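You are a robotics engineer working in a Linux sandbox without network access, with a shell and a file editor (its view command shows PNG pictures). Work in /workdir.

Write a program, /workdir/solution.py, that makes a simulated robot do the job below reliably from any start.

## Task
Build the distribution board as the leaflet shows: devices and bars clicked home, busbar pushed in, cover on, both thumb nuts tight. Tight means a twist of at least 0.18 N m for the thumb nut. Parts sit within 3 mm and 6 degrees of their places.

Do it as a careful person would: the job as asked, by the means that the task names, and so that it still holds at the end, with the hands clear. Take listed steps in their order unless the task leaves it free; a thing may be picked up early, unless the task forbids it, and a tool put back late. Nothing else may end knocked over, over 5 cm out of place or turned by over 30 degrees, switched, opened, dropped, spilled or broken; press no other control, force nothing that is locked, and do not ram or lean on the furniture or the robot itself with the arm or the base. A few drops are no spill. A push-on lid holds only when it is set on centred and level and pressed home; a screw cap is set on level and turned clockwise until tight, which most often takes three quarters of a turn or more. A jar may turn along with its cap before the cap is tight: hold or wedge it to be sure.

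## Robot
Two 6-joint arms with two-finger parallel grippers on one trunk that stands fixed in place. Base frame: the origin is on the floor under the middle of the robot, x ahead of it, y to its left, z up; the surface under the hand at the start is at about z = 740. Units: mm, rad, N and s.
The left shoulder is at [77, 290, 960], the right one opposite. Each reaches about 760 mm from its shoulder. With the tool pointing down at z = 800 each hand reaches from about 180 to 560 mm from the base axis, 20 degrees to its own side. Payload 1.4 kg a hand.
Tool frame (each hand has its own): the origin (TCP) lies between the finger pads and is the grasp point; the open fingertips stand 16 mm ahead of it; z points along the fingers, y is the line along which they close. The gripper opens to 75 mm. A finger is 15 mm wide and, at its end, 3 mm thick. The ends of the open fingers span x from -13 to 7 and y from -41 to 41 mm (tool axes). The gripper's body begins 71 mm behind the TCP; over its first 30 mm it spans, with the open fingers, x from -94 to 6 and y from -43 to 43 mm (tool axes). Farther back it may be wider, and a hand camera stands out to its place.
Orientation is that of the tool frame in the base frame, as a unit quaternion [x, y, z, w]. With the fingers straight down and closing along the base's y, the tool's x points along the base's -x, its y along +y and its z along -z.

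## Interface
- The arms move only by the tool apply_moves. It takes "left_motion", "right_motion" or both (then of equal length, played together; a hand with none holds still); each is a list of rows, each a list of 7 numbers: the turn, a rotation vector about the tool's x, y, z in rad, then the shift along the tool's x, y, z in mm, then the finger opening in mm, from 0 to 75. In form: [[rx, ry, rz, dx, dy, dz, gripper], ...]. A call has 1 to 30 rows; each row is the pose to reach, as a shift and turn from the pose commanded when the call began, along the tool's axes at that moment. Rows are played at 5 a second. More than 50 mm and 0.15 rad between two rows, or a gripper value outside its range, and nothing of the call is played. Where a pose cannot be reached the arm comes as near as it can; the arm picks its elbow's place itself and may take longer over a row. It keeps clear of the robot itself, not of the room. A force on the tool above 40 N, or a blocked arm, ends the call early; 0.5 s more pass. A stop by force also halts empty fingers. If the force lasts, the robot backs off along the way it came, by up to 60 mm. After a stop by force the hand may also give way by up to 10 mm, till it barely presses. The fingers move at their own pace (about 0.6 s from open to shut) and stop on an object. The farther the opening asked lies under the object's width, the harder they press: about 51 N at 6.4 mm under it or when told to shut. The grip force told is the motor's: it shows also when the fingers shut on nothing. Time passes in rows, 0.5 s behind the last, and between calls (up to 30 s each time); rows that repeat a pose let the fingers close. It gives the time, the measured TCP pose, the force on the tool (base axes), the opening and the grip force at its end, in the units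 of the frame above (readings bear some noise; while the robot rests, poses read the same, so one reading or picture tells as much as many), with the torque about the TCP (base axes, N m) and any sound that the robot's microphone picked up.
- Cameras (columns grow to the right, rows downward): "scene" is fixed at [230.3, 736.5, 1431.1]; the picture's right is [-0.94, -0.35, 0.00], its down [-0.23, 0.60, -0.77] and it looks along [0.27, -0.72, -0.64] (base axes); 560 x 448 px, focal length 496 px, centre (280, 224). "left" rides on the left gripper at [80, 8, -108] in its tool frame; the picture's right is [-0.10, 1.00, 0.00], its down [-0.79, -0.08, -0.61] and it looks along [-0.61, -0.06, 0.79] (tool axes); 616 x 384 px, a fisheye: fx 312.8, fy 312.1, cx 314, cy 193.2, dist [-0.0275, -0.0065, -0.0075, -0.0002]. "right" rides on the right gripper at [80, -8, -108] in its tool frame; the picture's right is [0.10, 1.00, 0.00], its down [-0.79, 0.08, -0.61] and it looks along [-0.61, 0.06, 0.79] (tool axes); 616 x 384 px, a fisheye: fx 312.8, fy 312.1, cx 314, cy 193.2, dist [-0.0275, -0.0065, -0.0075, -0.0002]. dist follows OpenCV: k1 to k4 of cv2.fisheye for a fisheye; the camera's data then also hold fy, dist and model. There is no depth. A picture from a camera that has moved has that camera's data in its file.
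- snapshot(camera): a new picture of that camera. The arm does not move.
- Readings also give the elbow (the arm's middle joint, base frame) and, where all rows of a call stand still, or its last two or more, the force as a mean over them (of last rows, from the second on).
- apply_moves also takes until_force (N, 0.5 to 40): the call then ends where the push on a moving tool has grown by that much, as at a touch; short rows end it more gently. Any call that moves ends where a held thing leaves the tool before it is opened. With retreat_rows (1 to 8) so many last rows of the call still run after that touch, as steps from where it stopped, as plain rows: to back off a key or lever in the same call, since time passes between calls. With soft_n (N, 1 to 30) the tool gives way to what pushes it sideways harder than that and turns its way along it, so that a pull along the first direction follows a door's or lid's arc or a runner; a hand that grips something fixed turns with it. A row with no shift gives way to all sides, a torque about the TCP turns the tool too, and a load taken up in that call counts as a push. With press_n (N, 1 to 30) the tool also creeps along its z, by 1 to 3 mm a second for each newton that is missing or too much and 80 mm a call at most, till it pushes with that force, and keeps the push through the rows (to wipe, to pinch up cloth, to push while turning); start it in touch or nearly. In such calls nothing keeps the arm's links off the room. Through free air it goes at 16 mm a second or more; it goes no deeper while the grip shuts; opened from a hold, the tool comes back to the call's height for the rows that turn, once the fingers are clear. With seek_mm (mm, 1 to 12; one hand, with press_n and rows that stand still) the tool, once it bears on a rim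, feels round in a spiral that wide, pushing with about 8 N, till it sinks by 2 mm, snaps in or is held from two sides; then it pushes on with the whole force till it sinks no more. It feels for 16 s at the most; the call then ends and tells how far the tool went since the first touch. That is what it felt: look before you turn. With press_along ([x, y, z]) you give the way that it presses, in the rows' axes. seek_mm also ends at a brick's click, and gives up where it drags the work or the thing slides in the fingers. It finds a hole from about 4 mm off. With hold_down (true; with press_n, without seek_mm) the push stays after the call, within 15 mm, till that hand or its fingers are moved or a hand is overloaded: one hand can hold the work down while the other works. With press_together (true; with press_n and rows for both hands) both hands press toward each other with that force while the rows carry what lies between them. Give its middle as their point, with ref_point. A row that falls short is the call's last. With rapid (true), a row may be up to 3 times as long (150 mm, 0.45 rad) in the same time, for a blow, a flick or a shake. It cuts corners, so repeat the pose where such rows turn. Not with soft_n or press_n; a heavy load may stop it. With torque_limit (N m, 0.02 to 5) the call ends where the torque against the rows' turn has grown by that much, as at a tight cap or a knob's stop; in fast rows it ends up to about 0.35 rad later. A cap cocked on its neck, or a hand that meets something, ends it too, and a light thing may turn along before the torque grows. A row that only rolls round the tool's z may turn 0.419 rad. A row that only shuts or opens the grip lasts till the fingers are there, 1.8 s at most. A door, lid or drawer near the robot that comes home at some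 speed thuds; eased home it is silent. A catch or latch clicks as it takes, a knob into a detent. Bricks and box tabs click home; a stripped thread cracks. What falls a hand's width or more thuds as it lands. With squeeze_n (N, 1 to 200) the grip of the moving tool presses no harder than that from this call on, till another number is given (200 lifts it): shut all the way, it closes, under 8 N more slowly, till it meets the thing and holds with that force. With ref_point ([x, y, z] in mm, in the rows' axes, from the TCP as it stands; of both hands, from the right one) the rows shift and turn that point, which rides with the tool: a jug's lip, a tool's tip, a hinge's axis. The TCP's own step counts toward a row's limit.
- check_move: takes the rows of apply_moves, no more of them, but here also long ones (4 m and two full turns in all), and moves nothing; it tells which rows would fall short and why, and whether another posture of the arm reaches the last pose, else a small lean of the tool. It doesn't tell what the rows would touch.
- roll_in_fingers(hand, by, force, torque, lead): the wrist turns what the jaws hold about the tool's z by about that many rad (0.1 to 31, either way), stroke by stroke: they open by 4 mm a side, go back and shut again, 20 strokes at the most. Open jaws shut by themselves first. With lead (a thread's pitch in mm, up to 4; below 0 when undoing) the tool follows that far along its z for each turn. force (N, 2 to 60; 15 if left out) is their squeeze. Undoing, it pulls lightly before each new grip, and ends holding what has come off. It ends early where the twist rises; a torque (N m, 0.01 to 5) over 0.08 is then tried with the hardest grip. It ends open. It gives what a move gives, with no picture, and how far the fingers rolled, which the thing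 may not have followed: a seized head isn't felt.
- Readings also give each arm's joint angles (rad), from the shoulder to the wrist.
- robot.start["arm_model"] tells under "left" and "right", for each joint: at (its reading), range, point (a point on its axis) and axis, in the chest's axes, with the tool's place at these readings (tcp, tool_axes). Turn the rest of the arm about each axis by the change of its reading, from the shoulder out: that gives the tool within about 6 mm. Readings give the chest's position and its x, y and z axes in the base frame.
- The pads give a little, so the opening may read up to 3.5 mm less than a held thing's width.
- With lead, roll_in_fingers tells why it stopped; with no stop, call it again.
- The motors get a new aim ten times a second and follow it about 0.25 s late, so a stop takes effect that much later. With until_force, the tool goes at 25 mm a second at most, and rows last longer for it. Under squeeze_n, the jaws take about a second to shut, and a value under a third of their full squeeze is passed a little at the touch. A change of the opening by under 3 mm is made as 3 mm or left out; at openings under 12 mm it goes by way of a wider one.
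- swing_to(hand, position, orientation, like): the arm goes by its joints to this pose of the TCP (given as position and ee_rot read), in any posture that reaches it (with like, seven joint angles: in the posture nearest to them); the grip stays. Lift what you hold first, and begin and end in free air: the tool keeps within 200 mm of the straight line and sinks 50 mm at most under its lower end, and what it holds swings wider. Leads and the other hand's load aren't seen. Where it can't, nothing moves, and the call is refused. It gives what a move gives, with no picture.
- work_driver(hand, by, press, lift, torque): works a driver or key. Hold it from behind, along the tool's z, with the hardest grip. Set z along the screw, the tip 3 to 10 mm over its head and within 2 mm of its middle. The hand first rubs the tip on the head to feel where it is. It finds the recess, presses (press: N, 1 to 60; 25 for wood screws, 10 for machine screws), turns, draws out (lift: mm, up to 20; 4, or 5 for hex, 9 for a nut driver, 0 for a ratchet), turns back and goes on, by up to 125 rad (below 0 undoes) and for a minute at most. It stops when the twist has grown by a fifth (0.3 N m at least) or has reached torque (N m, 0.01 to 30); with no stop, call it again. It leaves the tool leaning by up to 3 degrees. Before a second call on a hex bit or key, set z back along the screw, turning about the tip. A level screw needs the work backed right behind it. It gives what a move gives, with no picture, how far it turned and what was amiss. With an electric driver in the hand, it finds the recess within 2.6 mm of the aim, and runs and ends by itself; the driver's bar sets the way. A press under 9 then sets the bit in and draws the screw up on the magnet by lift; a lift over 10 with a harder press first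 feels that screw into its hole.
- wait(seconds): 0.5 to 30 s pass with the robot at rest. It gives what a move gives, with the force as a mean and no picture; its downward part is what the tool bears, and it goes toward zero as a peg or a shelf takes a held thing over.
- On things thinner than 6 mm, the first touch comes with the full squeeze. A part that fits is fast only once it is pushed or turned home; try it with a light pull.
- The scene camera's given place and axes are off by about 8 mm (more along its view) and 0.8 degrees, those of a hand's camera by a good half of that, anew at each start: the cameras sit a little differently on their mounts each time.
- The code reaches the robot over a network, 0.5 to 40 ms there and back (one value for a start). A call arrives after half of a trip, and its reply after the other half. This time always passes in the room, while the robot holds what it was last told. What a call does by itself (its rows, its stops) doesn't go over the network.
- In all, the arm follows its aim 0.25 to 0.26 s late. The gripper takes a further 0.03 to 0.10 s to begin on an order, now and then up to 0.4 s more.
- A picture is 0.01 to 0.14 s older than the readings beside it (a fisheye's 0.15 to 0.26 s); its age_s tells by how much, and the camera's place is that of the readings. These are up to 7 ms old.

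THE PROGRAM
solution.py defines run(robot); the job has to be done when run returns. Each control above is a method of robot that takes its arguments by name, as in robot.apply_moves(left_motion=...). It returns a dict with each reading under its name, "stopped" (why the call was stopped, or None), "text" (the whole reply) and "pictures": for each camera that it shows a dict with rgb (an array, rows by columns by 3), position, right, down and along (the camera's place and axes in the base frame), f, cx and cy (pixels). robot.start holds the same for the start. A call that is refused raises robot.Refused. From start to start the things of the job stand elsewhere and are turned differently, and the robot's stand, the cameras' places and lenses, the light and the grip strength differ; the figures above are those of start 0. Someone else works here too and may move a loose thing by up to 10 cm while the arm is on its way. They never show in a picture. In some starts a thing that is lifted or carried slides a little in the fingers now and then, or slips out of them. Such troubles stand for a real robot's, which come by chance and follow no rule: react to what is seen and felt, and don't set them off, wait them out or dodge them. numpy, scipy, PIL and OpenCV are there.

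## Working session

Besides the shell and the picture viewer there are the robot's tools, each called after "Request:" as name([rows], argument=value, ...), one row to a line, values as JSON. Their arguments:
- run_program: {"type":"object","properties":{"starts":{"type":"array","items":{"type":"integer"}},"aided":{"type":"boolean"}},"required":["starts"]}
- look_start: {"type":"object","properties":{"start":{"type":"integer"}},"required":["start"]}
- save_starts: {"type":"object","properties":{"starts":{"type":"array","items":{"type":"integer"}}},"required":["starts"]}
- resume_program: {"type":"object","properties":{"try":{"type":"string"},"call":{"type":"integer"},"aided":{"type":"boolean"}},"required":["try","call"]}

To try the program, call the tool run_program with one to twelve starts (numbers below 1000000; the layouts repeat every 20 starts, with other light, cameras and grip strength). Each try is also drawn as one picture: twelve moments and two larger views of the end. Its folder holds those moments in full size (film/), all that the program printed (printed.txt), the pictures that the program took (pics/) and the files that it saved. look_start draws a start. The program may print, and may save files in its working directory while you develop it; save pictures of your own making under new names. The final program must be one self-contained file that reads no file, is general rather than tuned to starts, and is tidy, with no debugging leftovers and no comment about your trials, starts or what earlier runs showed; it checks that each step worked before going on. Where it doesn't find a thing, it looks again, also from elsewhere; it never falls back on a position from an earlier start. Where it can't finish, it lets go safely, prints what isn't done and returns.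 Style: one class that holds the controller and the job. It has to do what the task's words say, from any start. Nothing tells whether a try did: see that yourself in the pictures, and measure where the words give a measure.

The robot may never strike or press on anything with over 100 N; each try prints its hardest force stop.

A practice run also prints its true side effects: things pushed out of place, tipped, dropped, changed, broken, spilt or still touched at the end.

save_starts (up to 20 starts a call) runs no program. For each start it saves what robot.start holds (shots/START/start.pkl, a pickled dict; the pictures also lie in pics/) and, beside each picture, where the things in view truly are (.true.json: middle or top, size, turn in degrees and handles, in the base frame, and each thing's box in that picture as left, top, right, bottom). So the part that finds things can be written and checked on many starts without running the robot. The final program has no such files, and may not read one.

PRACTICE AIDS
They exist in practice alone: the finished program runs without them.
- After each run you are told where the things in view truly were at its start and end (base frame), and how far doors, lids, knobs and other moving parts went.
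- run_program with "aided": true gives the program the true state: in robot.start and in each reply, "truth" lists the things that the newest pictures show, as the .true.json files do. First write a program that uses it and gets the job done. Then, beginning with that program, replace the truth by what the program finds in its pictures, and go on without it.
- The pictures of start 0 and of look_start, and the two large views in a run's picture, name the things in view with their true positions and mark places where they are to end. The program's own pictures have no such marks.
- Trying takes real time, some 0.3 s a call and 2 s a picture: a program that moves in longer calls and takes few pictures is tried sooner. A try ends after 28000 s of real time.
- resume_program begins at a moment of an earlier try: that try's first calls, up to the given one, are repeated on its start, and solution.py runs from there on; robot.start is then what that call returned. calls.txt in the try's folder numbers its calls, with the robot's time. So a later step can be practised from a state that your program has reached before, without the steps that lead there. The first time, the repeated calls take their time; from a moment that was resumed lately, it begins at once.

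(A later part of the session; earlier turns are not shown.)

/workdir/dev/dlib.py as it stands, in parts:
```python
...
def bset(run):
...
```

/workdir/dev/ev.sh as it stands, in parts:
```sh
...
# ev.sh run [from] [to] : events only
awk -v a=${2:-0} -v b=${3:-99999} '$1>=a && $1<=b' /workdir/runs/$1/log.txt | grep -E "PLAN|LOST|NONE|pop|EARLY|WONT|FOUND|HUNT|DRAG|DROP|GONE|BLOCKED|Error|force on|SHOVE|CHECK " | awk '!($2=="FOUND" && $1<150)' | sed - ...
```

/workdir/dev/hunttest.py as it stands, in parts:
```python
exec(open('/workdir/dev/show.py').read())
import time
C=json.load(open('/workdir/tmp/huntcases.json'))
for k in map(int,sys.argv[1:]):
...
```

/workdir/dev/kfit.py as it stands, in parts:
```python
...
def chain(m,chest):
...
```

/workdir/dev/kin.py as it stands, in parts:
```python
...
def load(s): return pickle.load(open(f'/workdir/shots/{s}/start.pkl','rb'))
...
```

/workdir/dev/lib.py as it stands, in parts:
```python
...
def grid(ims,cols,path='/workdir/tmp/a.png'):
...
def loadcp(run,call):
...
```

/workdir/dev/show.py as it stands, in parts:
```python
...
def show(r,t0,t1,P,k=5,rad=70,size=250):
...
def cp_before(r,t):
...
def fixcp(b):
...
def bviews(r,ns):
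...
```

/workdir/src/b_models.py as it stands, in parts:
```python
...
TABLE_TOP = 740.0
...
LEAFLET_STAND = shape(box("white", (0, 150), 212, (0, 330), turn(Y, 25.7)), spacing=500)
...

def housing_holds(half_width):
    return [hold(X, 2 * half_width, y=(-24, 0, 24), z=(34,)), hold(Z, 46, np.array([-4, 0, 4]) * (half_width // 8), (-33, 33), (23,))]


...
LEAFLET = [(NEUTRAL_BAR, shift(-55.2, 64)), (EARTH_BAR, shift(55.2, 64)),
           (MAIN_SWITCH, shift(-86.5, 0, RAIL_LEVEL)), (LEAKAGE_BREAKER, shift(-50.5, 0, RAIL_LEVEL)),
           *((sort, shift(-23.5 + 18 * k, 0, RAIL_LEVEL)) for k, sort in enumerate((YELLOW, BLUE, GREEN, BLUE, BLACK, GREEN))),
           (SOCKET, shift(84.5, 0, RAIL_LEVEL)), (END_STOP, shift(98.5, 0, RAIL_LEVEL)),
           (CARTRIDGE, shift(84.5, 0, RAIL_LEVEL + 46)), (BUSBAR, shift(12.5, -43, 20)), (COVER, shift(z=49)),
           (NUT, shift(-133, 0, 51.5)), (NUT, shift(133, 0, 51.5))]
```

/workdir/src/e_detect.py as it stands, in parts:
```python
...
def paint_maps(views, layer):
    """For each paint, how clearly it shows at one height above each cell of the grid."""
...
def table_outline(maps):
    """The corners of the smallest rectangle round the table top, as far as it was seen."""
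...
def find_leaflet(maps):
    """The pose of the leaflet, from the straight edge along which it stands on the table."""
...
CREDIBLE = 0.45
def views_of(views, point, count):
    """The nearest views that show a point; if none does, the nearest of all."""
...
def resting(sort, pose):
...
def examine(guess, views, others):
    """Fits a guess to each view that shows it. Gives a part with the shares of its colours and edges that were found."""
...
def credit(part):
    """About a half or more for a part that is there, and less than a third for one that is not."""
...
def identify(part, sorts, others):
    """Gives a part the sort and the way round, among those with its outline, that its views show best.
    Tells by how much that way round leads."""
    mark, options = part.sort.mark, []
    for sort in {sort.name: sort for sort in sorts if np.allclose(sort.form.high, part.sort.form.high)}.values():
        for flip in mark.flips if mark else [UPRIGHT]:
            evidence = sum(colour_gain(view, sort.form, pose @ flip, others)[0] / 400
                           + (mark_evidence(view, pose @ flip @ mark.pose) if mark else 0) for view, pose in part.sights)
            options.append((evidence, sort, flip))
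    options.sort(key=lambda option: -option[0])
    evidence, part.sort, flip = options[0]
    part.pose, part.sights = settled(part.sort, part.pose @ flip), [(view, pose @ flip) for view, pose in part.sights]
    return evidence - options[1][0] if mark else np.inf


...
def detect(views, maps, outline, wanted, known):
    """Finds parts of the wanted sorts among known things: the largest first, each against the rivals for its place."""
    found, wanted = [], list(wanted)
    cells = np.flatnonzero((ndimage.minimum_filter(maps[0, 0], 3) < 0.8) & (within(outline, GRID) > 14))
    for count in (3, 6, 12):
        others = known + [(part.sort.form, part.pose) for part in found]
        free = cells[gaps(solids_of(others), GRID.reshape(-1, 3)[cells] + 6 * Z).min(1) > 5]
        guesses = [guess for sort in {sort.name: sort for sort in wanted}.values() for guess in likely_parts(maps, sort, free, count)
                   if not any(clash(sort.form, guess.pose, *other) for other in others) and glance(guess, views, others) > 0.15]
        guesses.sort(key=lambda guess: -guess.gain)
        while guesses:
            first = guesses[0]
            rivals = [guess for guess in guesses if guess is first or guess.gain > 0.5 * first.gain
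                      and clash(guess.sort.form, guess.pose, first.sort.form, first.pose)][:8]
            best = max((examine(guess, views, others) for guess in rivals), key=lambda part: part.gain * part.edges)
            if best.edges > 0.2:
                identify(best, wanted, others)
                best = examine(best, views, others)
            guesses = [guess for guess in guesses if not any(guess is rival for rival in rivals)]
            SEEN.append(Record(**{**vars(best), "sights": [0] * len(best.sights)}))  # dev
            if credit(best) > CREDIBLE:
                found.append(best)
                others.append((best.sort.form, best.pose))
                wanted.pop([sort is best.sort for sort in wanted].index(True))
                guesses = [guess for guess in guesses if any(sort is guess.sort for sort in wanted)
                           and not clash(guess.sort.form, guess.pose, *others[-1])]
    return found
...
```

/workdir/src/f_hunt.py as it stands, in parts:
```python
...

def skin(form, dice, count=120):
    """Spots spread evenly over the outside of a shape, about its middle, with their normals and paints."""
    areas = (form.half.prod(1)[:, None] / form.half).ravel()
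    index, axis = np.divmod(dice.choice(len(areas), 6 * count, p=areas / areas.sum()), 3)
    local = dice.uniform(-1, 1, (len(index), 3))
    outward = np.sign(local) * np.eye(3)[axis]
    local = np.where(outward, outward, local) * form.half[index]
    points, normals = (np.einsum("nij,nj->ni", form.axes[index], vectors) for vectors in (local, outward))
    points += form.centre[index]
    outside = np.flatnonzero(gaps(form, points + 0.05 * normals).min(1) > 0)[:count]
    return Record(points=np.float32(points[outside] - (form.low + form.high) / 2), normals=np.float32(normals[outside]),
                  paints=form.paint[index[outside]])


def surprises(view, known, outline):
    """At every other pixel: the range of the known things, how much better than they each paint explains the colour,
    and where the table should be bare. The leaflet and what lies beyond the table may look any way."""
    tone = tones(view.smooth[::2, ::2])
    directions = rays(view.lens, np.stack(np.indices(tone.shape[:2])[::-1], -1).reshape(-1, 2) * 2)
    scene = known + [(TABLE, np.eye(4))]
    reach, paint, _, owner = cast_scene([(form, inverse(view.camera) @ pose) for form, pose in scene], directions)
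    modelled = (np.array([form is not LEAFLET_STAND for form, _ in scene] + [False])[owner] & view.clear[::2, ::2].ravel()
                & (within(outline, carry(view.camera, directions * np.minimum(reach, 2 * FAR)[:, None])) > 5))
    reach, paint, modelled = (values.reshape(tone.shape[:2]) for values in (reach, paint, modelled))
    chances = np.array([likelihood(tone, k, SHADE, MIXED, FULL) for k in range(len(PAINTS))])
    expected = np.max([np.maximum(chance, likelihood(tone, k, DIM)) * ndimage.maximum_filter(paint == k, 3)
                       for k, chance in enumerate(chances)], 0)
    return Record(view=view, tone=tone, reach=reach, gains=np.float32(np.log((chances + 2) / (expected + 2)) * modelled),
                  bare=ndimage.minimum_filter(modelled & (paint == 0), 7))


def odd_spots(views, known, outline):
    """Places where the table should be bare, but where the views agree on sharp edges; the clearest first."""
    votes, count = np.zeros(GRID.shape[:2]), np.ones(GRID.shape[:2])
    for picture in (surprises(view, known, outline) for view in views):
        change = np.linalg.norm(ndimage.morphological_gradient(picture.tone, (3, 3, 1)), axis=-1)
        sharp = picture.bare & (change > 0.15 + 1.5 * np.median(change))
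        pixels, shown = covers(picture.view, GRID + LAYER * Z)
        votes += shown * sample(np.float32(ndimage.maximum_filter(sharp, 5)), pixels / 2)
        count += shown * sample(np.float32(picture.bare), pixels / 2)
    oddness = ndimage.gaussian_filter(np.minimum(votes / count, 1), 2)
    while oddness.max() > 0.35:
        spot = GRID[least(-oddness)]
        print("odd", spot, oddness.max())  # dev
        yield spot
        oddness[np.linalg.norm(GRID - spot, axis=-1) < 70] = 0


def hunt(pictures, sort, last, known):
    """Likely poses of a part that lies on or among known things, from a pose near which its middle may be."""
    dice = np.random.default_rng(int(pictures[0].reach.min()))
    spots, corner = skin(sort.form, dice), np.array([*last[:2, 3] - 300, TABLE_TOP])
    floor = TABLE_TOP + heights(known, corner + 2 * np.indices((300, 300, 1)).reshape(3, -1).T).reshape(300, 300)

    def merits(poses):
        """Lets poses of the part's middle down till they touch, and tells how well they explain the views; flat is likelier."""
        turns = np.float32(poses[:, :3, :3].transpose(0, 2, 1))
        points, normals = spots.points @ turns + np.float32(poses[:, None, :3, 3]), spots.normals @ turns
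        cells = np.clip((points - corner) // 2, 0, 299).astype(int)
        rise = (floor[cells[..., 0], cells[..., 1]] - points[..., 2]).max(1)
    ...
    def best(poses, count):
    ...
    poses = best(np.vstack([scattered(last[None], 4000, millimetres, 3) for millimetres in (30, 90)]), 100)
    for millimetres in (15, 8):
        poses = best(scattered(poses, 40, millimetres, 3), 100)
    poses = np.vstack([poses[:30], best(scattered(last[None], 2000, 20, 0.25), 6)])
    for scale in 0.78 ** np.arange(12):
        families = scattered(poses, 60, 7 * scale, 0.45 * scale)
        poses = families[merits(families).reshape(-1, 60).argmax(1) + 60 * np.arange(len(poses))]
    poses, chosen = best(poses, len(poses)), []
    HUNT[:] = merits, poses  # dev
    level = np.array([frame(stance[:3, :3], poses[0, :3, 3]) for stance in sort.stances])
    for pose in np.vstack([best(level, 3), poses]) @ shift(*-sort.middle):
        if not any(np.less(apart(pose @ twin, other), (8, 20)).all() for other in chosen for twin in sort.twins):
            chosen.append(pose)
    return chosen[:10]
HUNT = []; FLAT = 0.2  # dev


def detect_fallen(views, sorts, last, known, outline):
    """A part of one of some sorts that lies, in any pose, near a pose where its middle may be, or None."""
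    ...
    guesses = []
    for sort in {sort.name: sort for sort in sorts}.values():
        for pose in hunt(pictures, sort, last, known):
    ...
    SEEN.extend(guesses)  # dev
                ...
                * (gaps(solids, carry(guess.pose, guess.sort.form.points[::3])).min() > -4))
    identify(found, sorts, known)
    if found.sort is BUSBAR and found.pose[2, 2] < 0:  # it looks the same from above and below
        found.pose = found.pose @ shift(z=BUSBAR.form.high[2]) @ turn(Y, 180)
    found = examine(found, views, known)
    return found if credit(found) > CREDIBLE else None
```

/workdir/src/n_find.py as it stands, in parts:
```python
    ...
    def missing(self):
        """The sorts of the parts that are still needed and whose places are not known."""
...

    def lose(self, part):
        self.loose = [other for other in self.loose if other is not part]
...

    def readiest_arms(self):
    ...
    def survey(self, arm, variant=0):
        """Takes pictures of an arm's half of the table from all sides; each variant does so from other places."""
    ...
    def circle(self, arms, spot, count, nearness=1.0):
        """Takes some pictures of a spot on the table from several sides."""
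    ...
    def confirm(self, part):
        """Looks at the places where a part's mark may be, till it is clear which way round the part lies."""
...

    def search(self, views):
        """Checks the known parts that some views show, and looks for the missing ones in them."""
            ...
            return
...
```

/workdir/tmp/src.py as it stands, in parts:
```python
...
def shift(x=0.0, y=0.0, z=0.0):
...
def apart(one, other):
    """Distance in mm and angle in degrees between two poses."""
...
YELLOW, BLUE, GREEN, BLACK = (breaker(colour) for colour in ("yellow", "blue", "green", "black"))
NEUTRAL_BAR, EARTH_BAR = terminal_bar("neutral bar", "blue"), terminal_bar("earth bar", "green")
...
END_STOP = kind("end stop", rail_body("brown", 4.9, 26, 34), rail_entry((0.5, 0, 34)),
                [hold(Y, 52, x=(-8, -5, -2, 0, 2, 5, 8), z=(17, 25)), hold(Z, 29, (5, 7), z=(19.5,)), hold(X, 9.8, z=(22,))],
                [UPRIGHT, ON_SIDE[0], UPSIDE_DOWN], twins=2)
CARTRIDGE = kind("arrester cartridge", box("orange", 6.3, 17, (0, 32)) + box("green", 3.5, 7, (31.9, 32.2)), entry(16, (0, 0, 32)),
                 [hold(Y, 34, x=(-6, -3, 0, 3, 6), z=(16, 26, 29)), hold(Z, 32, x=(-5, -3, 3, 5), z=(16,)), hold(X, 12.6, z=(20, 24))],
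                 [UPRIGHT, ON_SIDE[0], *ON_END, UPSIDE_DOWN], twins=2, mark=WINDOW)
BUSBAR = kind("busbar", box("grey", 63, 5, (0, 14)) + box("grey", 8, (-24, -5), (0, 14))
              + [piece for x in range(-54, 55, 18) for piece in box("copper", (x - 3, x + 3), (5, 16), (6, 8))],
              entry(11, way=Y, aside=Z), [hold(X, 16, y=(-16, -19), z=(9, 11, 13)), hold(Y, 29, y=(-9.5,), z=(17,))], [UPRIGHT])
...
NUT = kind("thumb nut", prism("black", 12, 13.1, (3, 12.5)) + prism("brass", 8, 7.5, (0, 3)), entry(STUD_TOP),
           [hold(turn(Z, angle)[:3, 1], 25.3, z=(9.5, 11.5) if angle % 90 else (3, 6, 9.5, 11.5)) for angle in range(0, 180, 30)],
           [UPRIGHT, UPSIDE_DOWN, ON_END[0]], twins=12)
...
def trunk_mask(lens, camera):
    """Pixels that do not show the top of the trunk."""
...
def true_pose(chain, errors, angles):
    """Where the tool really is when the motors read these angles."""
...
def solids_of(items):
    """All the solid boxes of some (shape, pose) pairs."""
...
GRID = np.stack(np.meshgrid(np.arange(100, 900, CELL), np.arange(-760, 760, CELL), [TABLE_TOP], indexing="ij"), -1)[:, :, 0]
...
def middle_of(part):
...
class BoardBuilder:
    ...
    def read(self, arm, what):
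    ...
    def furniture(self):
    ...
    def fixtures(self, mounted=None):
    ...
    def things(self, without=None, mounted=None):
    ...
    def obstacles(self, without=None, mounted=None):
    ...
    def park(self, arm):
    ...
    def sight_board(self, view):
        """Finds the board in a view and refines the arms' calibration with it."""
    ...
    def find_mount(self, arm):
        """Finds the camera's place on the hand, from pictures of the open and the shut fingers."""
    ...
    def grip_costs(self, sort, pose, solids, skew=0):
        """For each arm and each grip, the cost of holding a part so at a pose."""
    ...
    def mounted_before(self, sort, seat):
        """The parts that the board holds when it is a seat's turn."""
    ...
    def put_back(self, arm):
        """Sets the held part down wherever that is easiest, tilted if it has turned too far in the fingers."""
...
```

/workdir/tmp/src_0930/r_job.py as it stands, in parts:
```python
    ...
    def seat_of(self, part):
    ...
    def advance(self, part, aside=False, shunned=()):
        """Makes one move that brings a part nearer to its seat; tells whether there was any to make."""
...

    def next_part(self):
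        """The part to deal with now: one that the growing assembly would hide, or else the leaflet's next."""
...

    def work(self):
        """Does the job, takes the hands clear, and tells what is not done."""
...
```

```bash
cd /workdir && sed -i 's/^    while oddness.max() > 0.35:/    HUNT[:] = [oddness.copy()]  # dev\n    while oddness.max() > 0.35:/' src/f_hunt.py && cat > tmp/s1.py <<'E'
exec(open('/workdir/dev/show.py').read())
C=json.load(open('/workdir/tmp/huntcases.json'))
ims=[]
r,t,call,ns,centre,tilt=C[4]; b=fixcp(loadcp(r,call)[0]); vs=bviews(r,ns); known=[b.leaflet]+b.things()
list(odd_spots(vs,known,b.outline)); o=HUNT[0]
ims.append(cv2.resize(np.uint8(o[::-1,::-1]*255)[...,None].repeat(3,2),(616,384)))
for v in [vs[i] for i in (1,7,9)]:
    p=surprises(v,known,b.outline); ch=np.linalg.norm(ndimage.morphological_gradient(p.tone,(3,3,1)),axis=-1); print(np.median(ch),np.median(ch[p.bare]))
    im=np.clip(v.smooth[::2,::2],0,255).astype(np.uint8); im[~p.bare]//=2; im[p.bare&(ch>0.15+1.5*np.median(ch))]=(255,0,255)
    ims.append(cv2.resize(im,(616,384),interpolation=0))
grid(ims,2)
E
python tmp/s1.py
```

```text
odd [680. 128. 740.] 0.9445927900674314
odd [272. -92. 740.] 0.7885534296397354
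odd [ 660. -224.  740.] 0.6921097080281171
odd [380. 336. 740.] 0.6789975345168543
odd [404. 236. 740.] 0.6550968405025687
odd [532. 300. 740.] 0.6071226954762269
odd [ 736. -256.  740.] 0.5739291664178956
0.11233411 0.05532156
0.12875968 0.10030433
0.12979965 0.107815556
```

View /workdir/tmp/a.png

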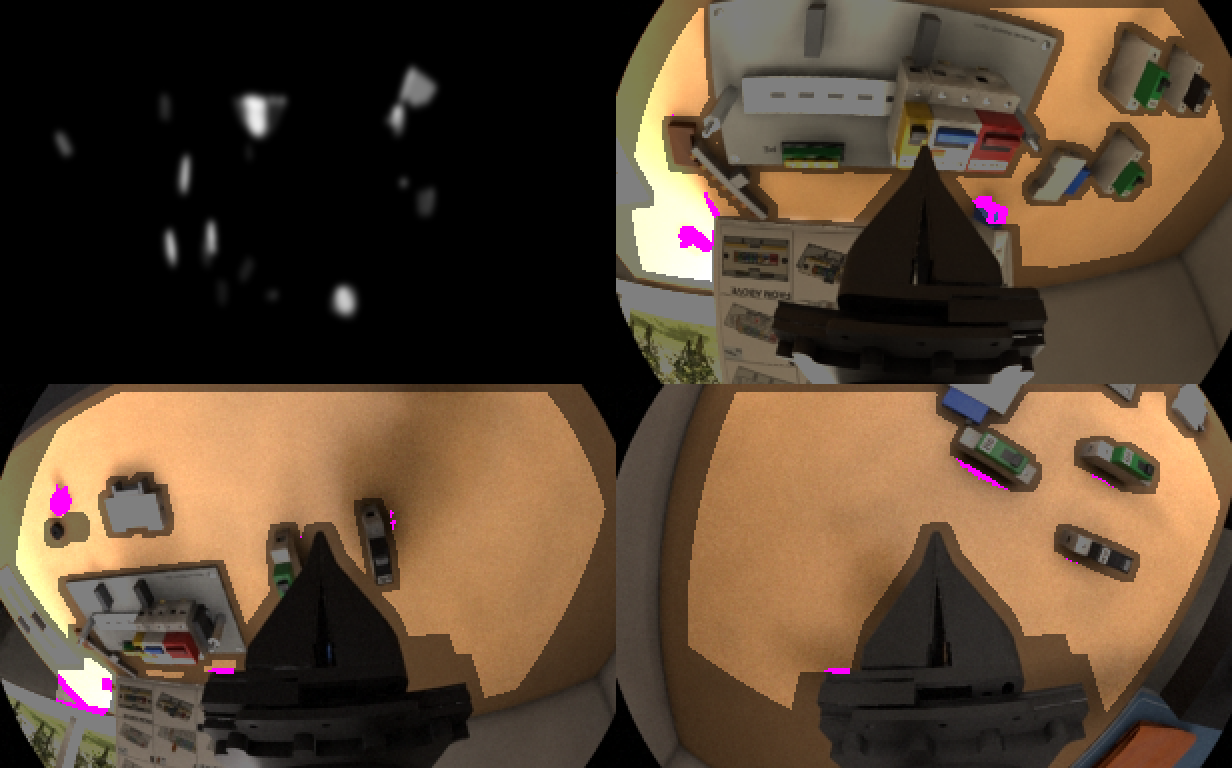

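```bash
cd /workdir && sed -i 's/(change > 0.15 + 1.5 \* np.median(change))/(change > 0.35 + np.median(change))/; s/modelled & (paint == 0), 7))/modelled \& (paint == 0), 9))/; /print("odd"/d' src/f_hunt.py && cat > tmp/s1.py <<'E'
exec(open('/workdir/dev/show.py').read())
for r in sys.argv[1:]:
    t=[float(l.split()[0]) for l in open(f'/workdir/runs/{r}/log.txt') if 'CHECKPOINT step' in l][0]
    b=fixcp(cp_before(r,t)); views,board=bset(r)
    for v in views: v.clear=v.clear&trunk_mask(v.lens,v.camera)
    known=[b.leaflet]+b.things()
    sp=list(odd_spots(views,known,b.outline)); o=HUNT[0]; val=lambda o,s:o[np.linalg.norm(GRID-s*(1,1,0)-740*Z,axis=-1)<35].max()
    txt='%s false %s max %.2f |'%(r,[s[:2].tolist() for s in sp],o.max())
    small=[p for p in b.loose if p.sort in (NUT,CARTRIDGE,END_STOP,NEUTRAL_BAR,BUSBAR,BLACK)]
    known=[b.leaflet]+b.fixtures()+[(p.sort.form,p.pose) for p in b.loose if not any(p is q for q in small)]
    sp=list(odd_spots(views,known,b.outline)); o=HUNT[0]
    print(txt,len(sp),'/',len(small),' '.join('%s %.2f/%.0f'%(p.sort.name[-5:],val(o,middle_of(p)),min(np.linalg.norm((s-middle_of(p))[:2]) for s in sp)) for p in small),flush=True)
E
export OMP_NUM_THREADS=1 OPENBLAS_NUM_THREADS=1; (python tmp/s1.py 033_start229 033_start222 033_start234 033_start236 > /tmp/o1 2>&1 & python tmp/s1.py 032_start220 032_start231 032_start225 031_start203 031_start207 >/tmp/o2 2>&1; wait); cat /tmp/o1 /tmp/o2
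```

```text
033_start229 false [[724.0, -288.0], [600.0, -400.0], [664.0, -224.0]] max 0.89 | 12 / 6 eaker 0.81/16 usbar 0.99/27  stop 0.85/27 l bar 0.95/17 b nut 0.90/1 b nut 0.90/1
033_start222 false [] max 0.28 | 8 / 7 usbar 0.96/28 eaker 0.81/18  stop 0.65/26 ridge 0.89/16 b nut 0.92/4 l bar 0.87/12 b nut 0.91/3
033_start234 false [[536.0, 376.0], [552.0, -384.0]] max 0.50 | 10 / 7 usbar 0.99/10 eaker 0.86/8  stop 0.76/27 ridge 0.86/16 l bar 0.95/10 b nut 0.96/2 b nut 0.95/2
033_start236 false [[580.0, -380.0]] max 0.55 | 11 / 7 usbar 0.98/36 eaker 0.79/33  stop 0.89/31 ridge 0.85/19 l bar 0.96/2 b nut 0.90/3 b nut 0.92/2
032_start220 false [[380.0, 312.0]] max 0.45 | 10 / 7 usbar 0.97/20 eaker 0.80/10  stop 0.78/23 ridge 0.84/17 l bar 0.97/2 b nut 0.96/4 b nut 0.93/3
032_start231 false [[368.0, 232.0], [628.0, 288.0], [472.0, 240.0], [536.0, 296.0]] max 0.54 | 12 / 7 usbar 0.98/34  stop 0.83/24 ridge 0.89/17 l bar 0.99/13 b nut 0.95/3 b nut 0.91/2 eaker 0.93/35
032_start225 false [[672.0, -304.0], [436.0, -520.0], [440.0, 252.0], [520.0, 204.0]] max 0.54 | 12 / 7 usbar 0.93/28 eaker 0.90/10  stop 0.81/27 l bar 0.95/15 ridge 0.87/16 b nut 0.93/3 b nut 0.95/2
Traceback (most recent call last):
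  File "/workdir/tmp/s1.py", line 7, in <module>
    sp=list(odd_spots(views,known,b.outline)); o=HUNT[0]; val=lambda o,s:o[np.linalg.norm(GRID-s*(1,1,0)-740*Z,axis=-1)<35].max()
  File "/workdir/tmp/src.py", line 1151, in odd_spots
    for picture in (surprises(view, known, outline) for view in views):
                   ^^^^^^^^^^^^^^^^^^^^^^^^^^^^^^^^^^^^^^^^^^^^^^^^^^^
  File "/workdir/tmp/src.py", line 1151, in <genexpr>
    for picture in (surprises(view, known, outline) for view in views):
                    ~~~~~~~~~^^^^^^^^^^^^^^^^^^^^^^
  File "/workdir/tmp/src.py", line 1139, in surprises
    & (within(outline, carry(view.camera, directions * np.minimum(reach, 2 * FAR)[:, None])) > 5))
       ~~~~~~^^^^^^^^^^^^^^^^^^^^^^^^^^^^^^^^^^^^^^^^^^^^^^^^^^^^^^^^^^^^^^^^^^^^^^^^^^^^^^^
  File "/workdir/tmp/src.py", line 941, in within
    return (np.asarray(points)[..., :2] @ inward.T - dot(outline, inward)).min(-1)
            ~~~~~~~~~~~~~~~~~~~~~~~~~~~~^~~~~~~~~~
ValueError: matmul: Input operand 1 has a mismatch in its core dimension 0, with gufunc signature (n?,k),(k,m?)->(n?,m?) (size 1 is different from 2)
```

```bash
cd /workdir && python - <<'E'
def sub(f,a,b):
    s=open(f).read(); assert s.count(a)==1,(f,a,s.count(a)); open(f,'w').write(s.replace(a,b))
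f='src/f_hunt.py'
sub(f,'oddness.max() > 0.35','oddness.max() > 0.45')
sub(f,'''    HUNT[:] = [oddness.copy()]  # dev
''','')
sub(f,'''    HUNT[:] = merits, poses  # dev
''','')
sub(f,'''HUNT = []; FLAT = 0.2  # dev
''','')
sub(f,'FLAT *','0.2 *')
sub(f,'''

def skin(form, dice, count=120):''','''
DICE = np.random.default_rng(0)


def skin(form, count=120):''')
sub(f,'''    dice = np.random.default_rng(int(pictures[0].reach.min()))
    spots, corner = skin(sort.form, dice),''','''    spots, corner = skin(sort.form),''')
s=open(f).read().replace('dice.','DICE.'); open(f,'w').write(s)
sub(f,'''    identify(found, sorts, known)
''','''    identify(found, SORTS, known)
''')
sub(f,'return found if credit(found) > CREDIBLE else None','return found if credit(found) > CREDIBLE and found.sort in sorts else None')
sub(f,'for sort in {sort.name: sort for sort in sorts}.values():','for sort in distinct(sorts):')
f='src/e_detect.py'
sub(f,'for sort in {sort.name: sort for sort in sorts if np.allclose(sort.form.high, part.sort.form.high)}.values():','for sort in (sort for sort in sorts if np.allclose(sort.form.high, part.sort.form.high)):')
sub(f,'for sort in {sort.name: sort for sort in wanted}.values() for guess','for sort in distinct(wanted) for guess')
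sub(f,'identify(best, wanted, others)','identify(best, SORTS, others)')
sub(f,'if credit(best) > CREDIBLE:','if credit(best) > CREDIBLE and best.sort in wanted:')
sub(f,'wanted.pop([sort is best.sort for sort in wanted].index(True))','wanted.remove(best.sort)')
sub(f,'''[guess for guess in guesses if any(sort is guess.sort for sort in wanted)
                           and not clash''','''[guess for guess in guesses if guess.sort in wanted
                           and not clash''')
f='src/b_models.py'
sub(f,'''def housing_holds(''','''def distinct(sorts):
    return list({sort.name: sort for sort in sorts}.values())


def housing_holds(''')
s=open(f).read()+'SORTS = distinct(sort for sort, _ in LEAFLET)\n'; open(f,'w').write(s)
f='src/n_find.py'
s=open(f).read(); i=s.index('    def search(self, views):')
s=s[:i]+'''    def search(self, views, places):
        """Checks the known parts that some views show, and looks for the missing ones: those that rest on the table
        wherever the views reach, and those that lie any other way near some poses."""
        for view in views:
            view.camera = true_pose(view.arm.chain, view.arm.errors, view.angles) @ view.arm.mount
        maps = np.array([paint_maps(views, layer) for layer in range(12)])
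        if self.outline is None:
            self.outline, self.leaflet = table_outline(maps), (LEAFLET_STAND, find_leaflet(maps))
        for part in self.loose:
            if len(views_of(views, middle_of(part), 3)) == 3 and credit(examine(part, views, self.things(without=part))) < 0.33:
                self.log("GONE", part.sort.name, middle_of(part))  # dev
                self.lose(part)
        count = len(self.loose)
        self.loose += detect(views, maps, self.outline, self.missing(), [self.leaflet] + self.things())
        for place in places:
            if self.missing() and len(views_of(views, place[:3, 3] * (1, 1, 0) + TABLE_TOP * Z, 3)) == 3:
                fallen = detect_fallen(views, self.missing(), place, [self.leaflet] + self.things(), self.outline)
                self.log("HUNT", place[:3, 3], fallen is not None)  # dev
                self.loose += [fallen] if fallen else []
        self.lost = [part for part in self.lost if part.sort in self.missing()]
        self.unsure = bool(self.missing())
        for part in self.loose[count:]:
            self.confirm(part)
            part.sights, part.cleared = [], False
            self.log("FOUND", part.sort.name, middle_of(part), part.pose[2, :3], part.edges, part.colours)  # dev

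    def look_closer(self, views, visited):
        """While parts are missing, adds pictures of a few places where something unknown seems to lie, and searches there."""
        for _ in range(3):
            spots = odd_spots(views, [self.leaflet] + self.things(), self.outline) if self.missing() else ()
            spot = next((spot for spot in spots if all(np.linalg.norm(spot - other) > 40 for other in visited)), None)
            if spot is None:
                break
            self.log("ODD", spot)  # dev
            visited.append(spot)
            views += self.circle(sorted(self.arms, key=lambda arm: -arm.side * spot[1]), spot, 5, 0.8)
            self.search(views, [shift(*spot)])

    def look_round(self):
        """Calibrates both arms on the board, and finds the parts."""
        views = []
        for arm in self.arms:
            self.park(arm)
        for arm in self.arms:
            self.find_mount(arm)
            views += [view for view in self.circle([arm], self.board[:3, 3], 6) if self.sight_board(view)]
            views += self.survey(arm)
        self.log("SURVEYED")  # dev
        self.search(views, [])
        self.look_closer(views, [])

    def find_missing(self):
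        """Looks for a lost part, first where it was and then all over; a part that is needed now is sought the longest."""
        views, visited, arms = [], [], self.readiest_arms()
        rounds = [self.circle(arms, middle_of(part), 6, 0.8) for part in self.lost[-1:]]
        rounds += [itertools.chain(self.circle([arm], self.board[:3, 3], 4), self.survey(arm, variant))
                   for variant in range(3) for arm in arms]
        for number, pictures in enumerate(rounds):
            if self.unsure and number < 3 or not self.needed():
                self.log("SEARCH", number, [sort.name for sort in self.missing()])  # dev
                views += pictures
                if views:
                    self.search(views, [part.pose @ shift(*part.sort.middle) for part in reversed(self.lost)])
                    self.look_closer(views, visited)
        self.unsure = False
'''
open(f,'w').write(s)
sub(f,'''    def lose(self, part):''','''    def needed(self):
        """The loose parts that would do for the leaflet's next step."""
        return [part for part in self.loose if part.sort is LEAFLET[len(self.mounted)][0]]

    def lose(self, part):''')
f='src/r_job.py'
s=open(f).read(); i=s.index('    def next_part('); j=s.index('    def work(')
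s=s[:i]+'''    def part_to_clear(self):
        """A loose part that lies awry, or that the growing assembly would hide, or None."""
        for part in self.loose:
            if not part.cleared:
                now, later = (self.grip_costs(part.sort, part.pose, solids_of(self.furniture() + self.fixtures(mounted))).min()
                              for mounted in (self.mounted, self.mounted_before(part.sort, self.seat_of(part))))
                if later > min(now + 0.7, 5) or not resting(part.sort, part.pose):
                    return part
                part.cleared = True
        return None

    def next_part(self):
        """The part for the leaflet's next step: one that was left on the board, or else the easiest to take."""
        return min(self.needed(), key=lambda part: (resting(part.sort, part.pose),
                                                    self.grip_costs(part.sort, part.pose, self.obstacles(part)).min()))

    def build(self):
        """Works through the leaflet, till it is done or one step has taken too many tries."""
        tries = 0
        while len(self.mounted) < len(LEAFLET) and tries < 28:
            count = len(self.mounted)
            self.checkpoint("step")  # dev
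            if not all(any(self.put_back(arm) for _ in range(3)) for arm in self.arms if arm.held):
                break
            self.find_missing()
            if not self.needed():
                break
            part = self.part_to_clear() if tries < 14 else None
            if part:
                self.log("EARLY", part.sort.name)  # dev
                pose = part.pose
                part.cleared = not self.advance(part, True) or apart(pose, part.pose)[0] > 50
            elif not self.advance(part := self.next_part()):
                self.lose(part)
                tries += 6
            tries = tries + 1 if len(self.mounted) == count else 0

'''+s[j:]
open(f,'w').write(s)
E
sed -i 's/FOUND|HUNT/FOUND|ODD|HUNT/' dev/ev.sh dev/lg.sh
export OMP_NUM_THREADS=1 OPENBLAS_NUM_THREADS=1; sh dev/dt.sh; (python dev/dettest2.py 033_start229 033_start222 033_start234 033_start236 > /tmp/o1 2>&1 & python dev/dettest2.py 032_start220 032_start231 032_start225 032_start232 031_start203 > /tmp/o2 2>&1; wait); cat /tmp/o1 /tmp/o2
```

```text
Traceback (most recent call last):
  File "/workdir/dev/dettest.py", line 11, in <module>
    found=detect(views,maps,out,[s for s,_ in LEAFLET],known); txt=[]
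  File "/workdir/tmp/src.py", line 1088, in detect
    identify(best, SORTS, others)
    ~~~~~~~~^^^^^^^^^^^^^^^^^^^^^
  File "/workdir/tmp/src.py", line 1053, in identify
    for sort in (sort for sort in sorts if np.allclose(sort.form.high, part.sort.form.high)):
                ^^^^^^^^^^^^^^^^^^^^^^^^^^^^^^^^^^^^^^^^^^^^^^^^^^^^^^^^^^^^^^^^^^^^^^^^^^^^
  File "/workdir/tmp/src.py", line 1053, in <genexpr>
    for sort in (sort for sort in sorts if np.allclose(sort.form.high, part.sort.form.high)):
                                                       ^^^^^^^^^
AttributeError: 'str' object has no attribute 'form'. Did you mean: 'format'?
Traceback (most recent call last):
  File "/workdir/dev/dettest.py", line 11, in <module>
    found=detect(views,maps,out,[s for s,_ in LEAFLET],known); txt=[]
  File "/workdir/tmp/src.py", line 1088, in detect
    identify(best, SORTS, others)
    ~~~~~~~~^^^^^^^^^^^^^^^^^^^^^
  File "/workdir/tmp/src.py", line 1053, in identify
    for sort in (sort for sort in sorts if np.allclose(sort.form.high, part.sort.form.high)):
                ^^^^^^^^^^^^^^^^^^^^^^^^^^^^^^^^^^^^^^^^^^^^^^^^^^^^^^^^^^^^^^^^^^^^^^^^^^^^
  File "/workdir/tmp/src.py", line 1053, in <genexpr>
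    for sort in (sort for sort in sorts if np.allclose(sort.form.high, part.sort.form.high)):
                                                       ^^^^^^^^^
AttributeError: 'str' object has no attribute 'form'. Did you mean: 'format'?
Traceback (most recent call last):
  File "/workdir/dev/dettest2.py", line 15, in <module>
    found=detect(views,maps,out,[s for s,_ in LEAFLET],known); txt=[]
  File "/workdir/tmp/src.py", line 1088, in detect
    identify(best, SORTS, others)
    ~~~~~~~~^^^^^^^^^^^^^^^^^^^^^
  File "/workdir/tmp/src.py", line 1053, in identify
    for sort in (sort for sort in sorts if np.allclose(sort.form.high, part.sort.form.high)):
                ^^^^^^^^^^^^^^^^^^^^^^^^^^^^^^^^^^^^^^^^^^^^^^^^^^^^^^^^^^^^^^^^^^^^^^^^^^^^
  File "/workdir/tmp/src.py", line 1053, in <genexpr>
    for sort in (sort for sort in sorts if np.allclose(sort.form.high, part.sort.form.high)):
                                                       ^^^^^^^^^
AttributeError: 'str' object has no attribute 'form'. Did you mean: 'format'?
Traceback (most recent call last):
  File "/workdir/dev/dettest2.py", line 15, in <module>
    found=detect(views,maps,out,[s for s,_ in LEAFLET],known); txt=[]
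  File "/workdir/tmp/src.py", line 1088, in detect
    identify(best, SORTS, others)
    ~~~~~~~~^^^^^^^^^^^^^^^^^^^^^
  File "/workdir/tmp/src.py", line 1053, in identify
    for sort in (sort for sort in sorts if np.allclose(sort.form.high, part.sort.form.high)):
                ^^^^^^^^^^^^^^^^^^^^^^^^^^^^^^^^^^^^^^^^^^^^^^^^^^^^^^^^^^^^^^^^^^^^^^^^^^^^
  File "/workdir/tmp/src.py", line 1053, in <genexpr>
    for sort in (sort for sort in sorts if np.allclose(sort.form.high, part.sort.form.high)):
                                                       ^^^^^^^^^
AttributeError: 'str' object has no attribute 'form'. Did you mean: 'format'?
```

```bash
cd /workdir && ls dev src && grep -n "SORTS" -r dev src | head -30 && wc -l src/*.py
```

```text
dev:
base0.py
base1.py
boards.py
build.py
cam.py
dettest.py
dettest2.py
dlib.py
drops.py
dt.sh
e1.py
e10.py
e11.py
e12.py
e2.py
e3.py
e4.py
e5.py
e6.py
e7.py
e8.py
e9.py
ev.sh
fb2.py
fb3.py
fb4.py
fingfit.py
fingfit2.py
fitboard.py
hooks.py
ht.sh
hunttest.py
kfit.py
kfit2.py
kfit3.py
kin.py
leaf.py
lensfit.py
lg.sh
lib.py
mkhunt.py
mont.py
parts0.py
parts1.py
plantest.py
pt.sh
raw.sh
resid.py
show.py
t1.py
t2.py
truthpose.py
why.py

src:
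a_geom.py
b_models.py
c_vision.py
d_arm.py
e_detect.py
f_hunt.py
m_job.py
n_find.py
o_plan.py
p_handle.py
q_nuts.py
r_job.py
z_run.py
dev/truthpose.py:1:SORTS={'comb busbar':BUSBAR,'board cover':COVER,'main switch':MAIN_SWITCH,'earth leakage breaker':LEAKAGE_BREAKER,'arrester socket':SOCKET,'end stop':END_STOP,'arrester cartridge':CARTRIDGE,'neutral bar':NEUTRAL_BAR,'earth bar':EARTH_BAR,'thumb nut':NUT}
dev/truthpose.py:5:        if t['name'] not in SORTS and t['name']!='circuit breaker': continue
dev/truthpose.py:6:        sort=next(br) if t['name']=='circuit breaker' else SORTS[t['name']]
src/e_detect.py:266:                identify(best, SORTS, others)
src/b_models.py:148:SORTS = distinct(sort for sort, _ in LEAFLET)
src/f_hunt.py:114:    identify(found, SORTS, known)
   181 src/a_geom.py
   148 src/b_models.py
   252 src/c_vision.py
   233 src/d_arm.py
   294 src/e_detect.py
   118 src/f_hunt.py
   309 src/m_job.py
   117 src/n_find.py
   180 src/o_plan.py
   286 src/p_handle.py
    84 src/q_nuts.py
    75 src/r_job.py
     3 src/z_run.py
  2280 total
```

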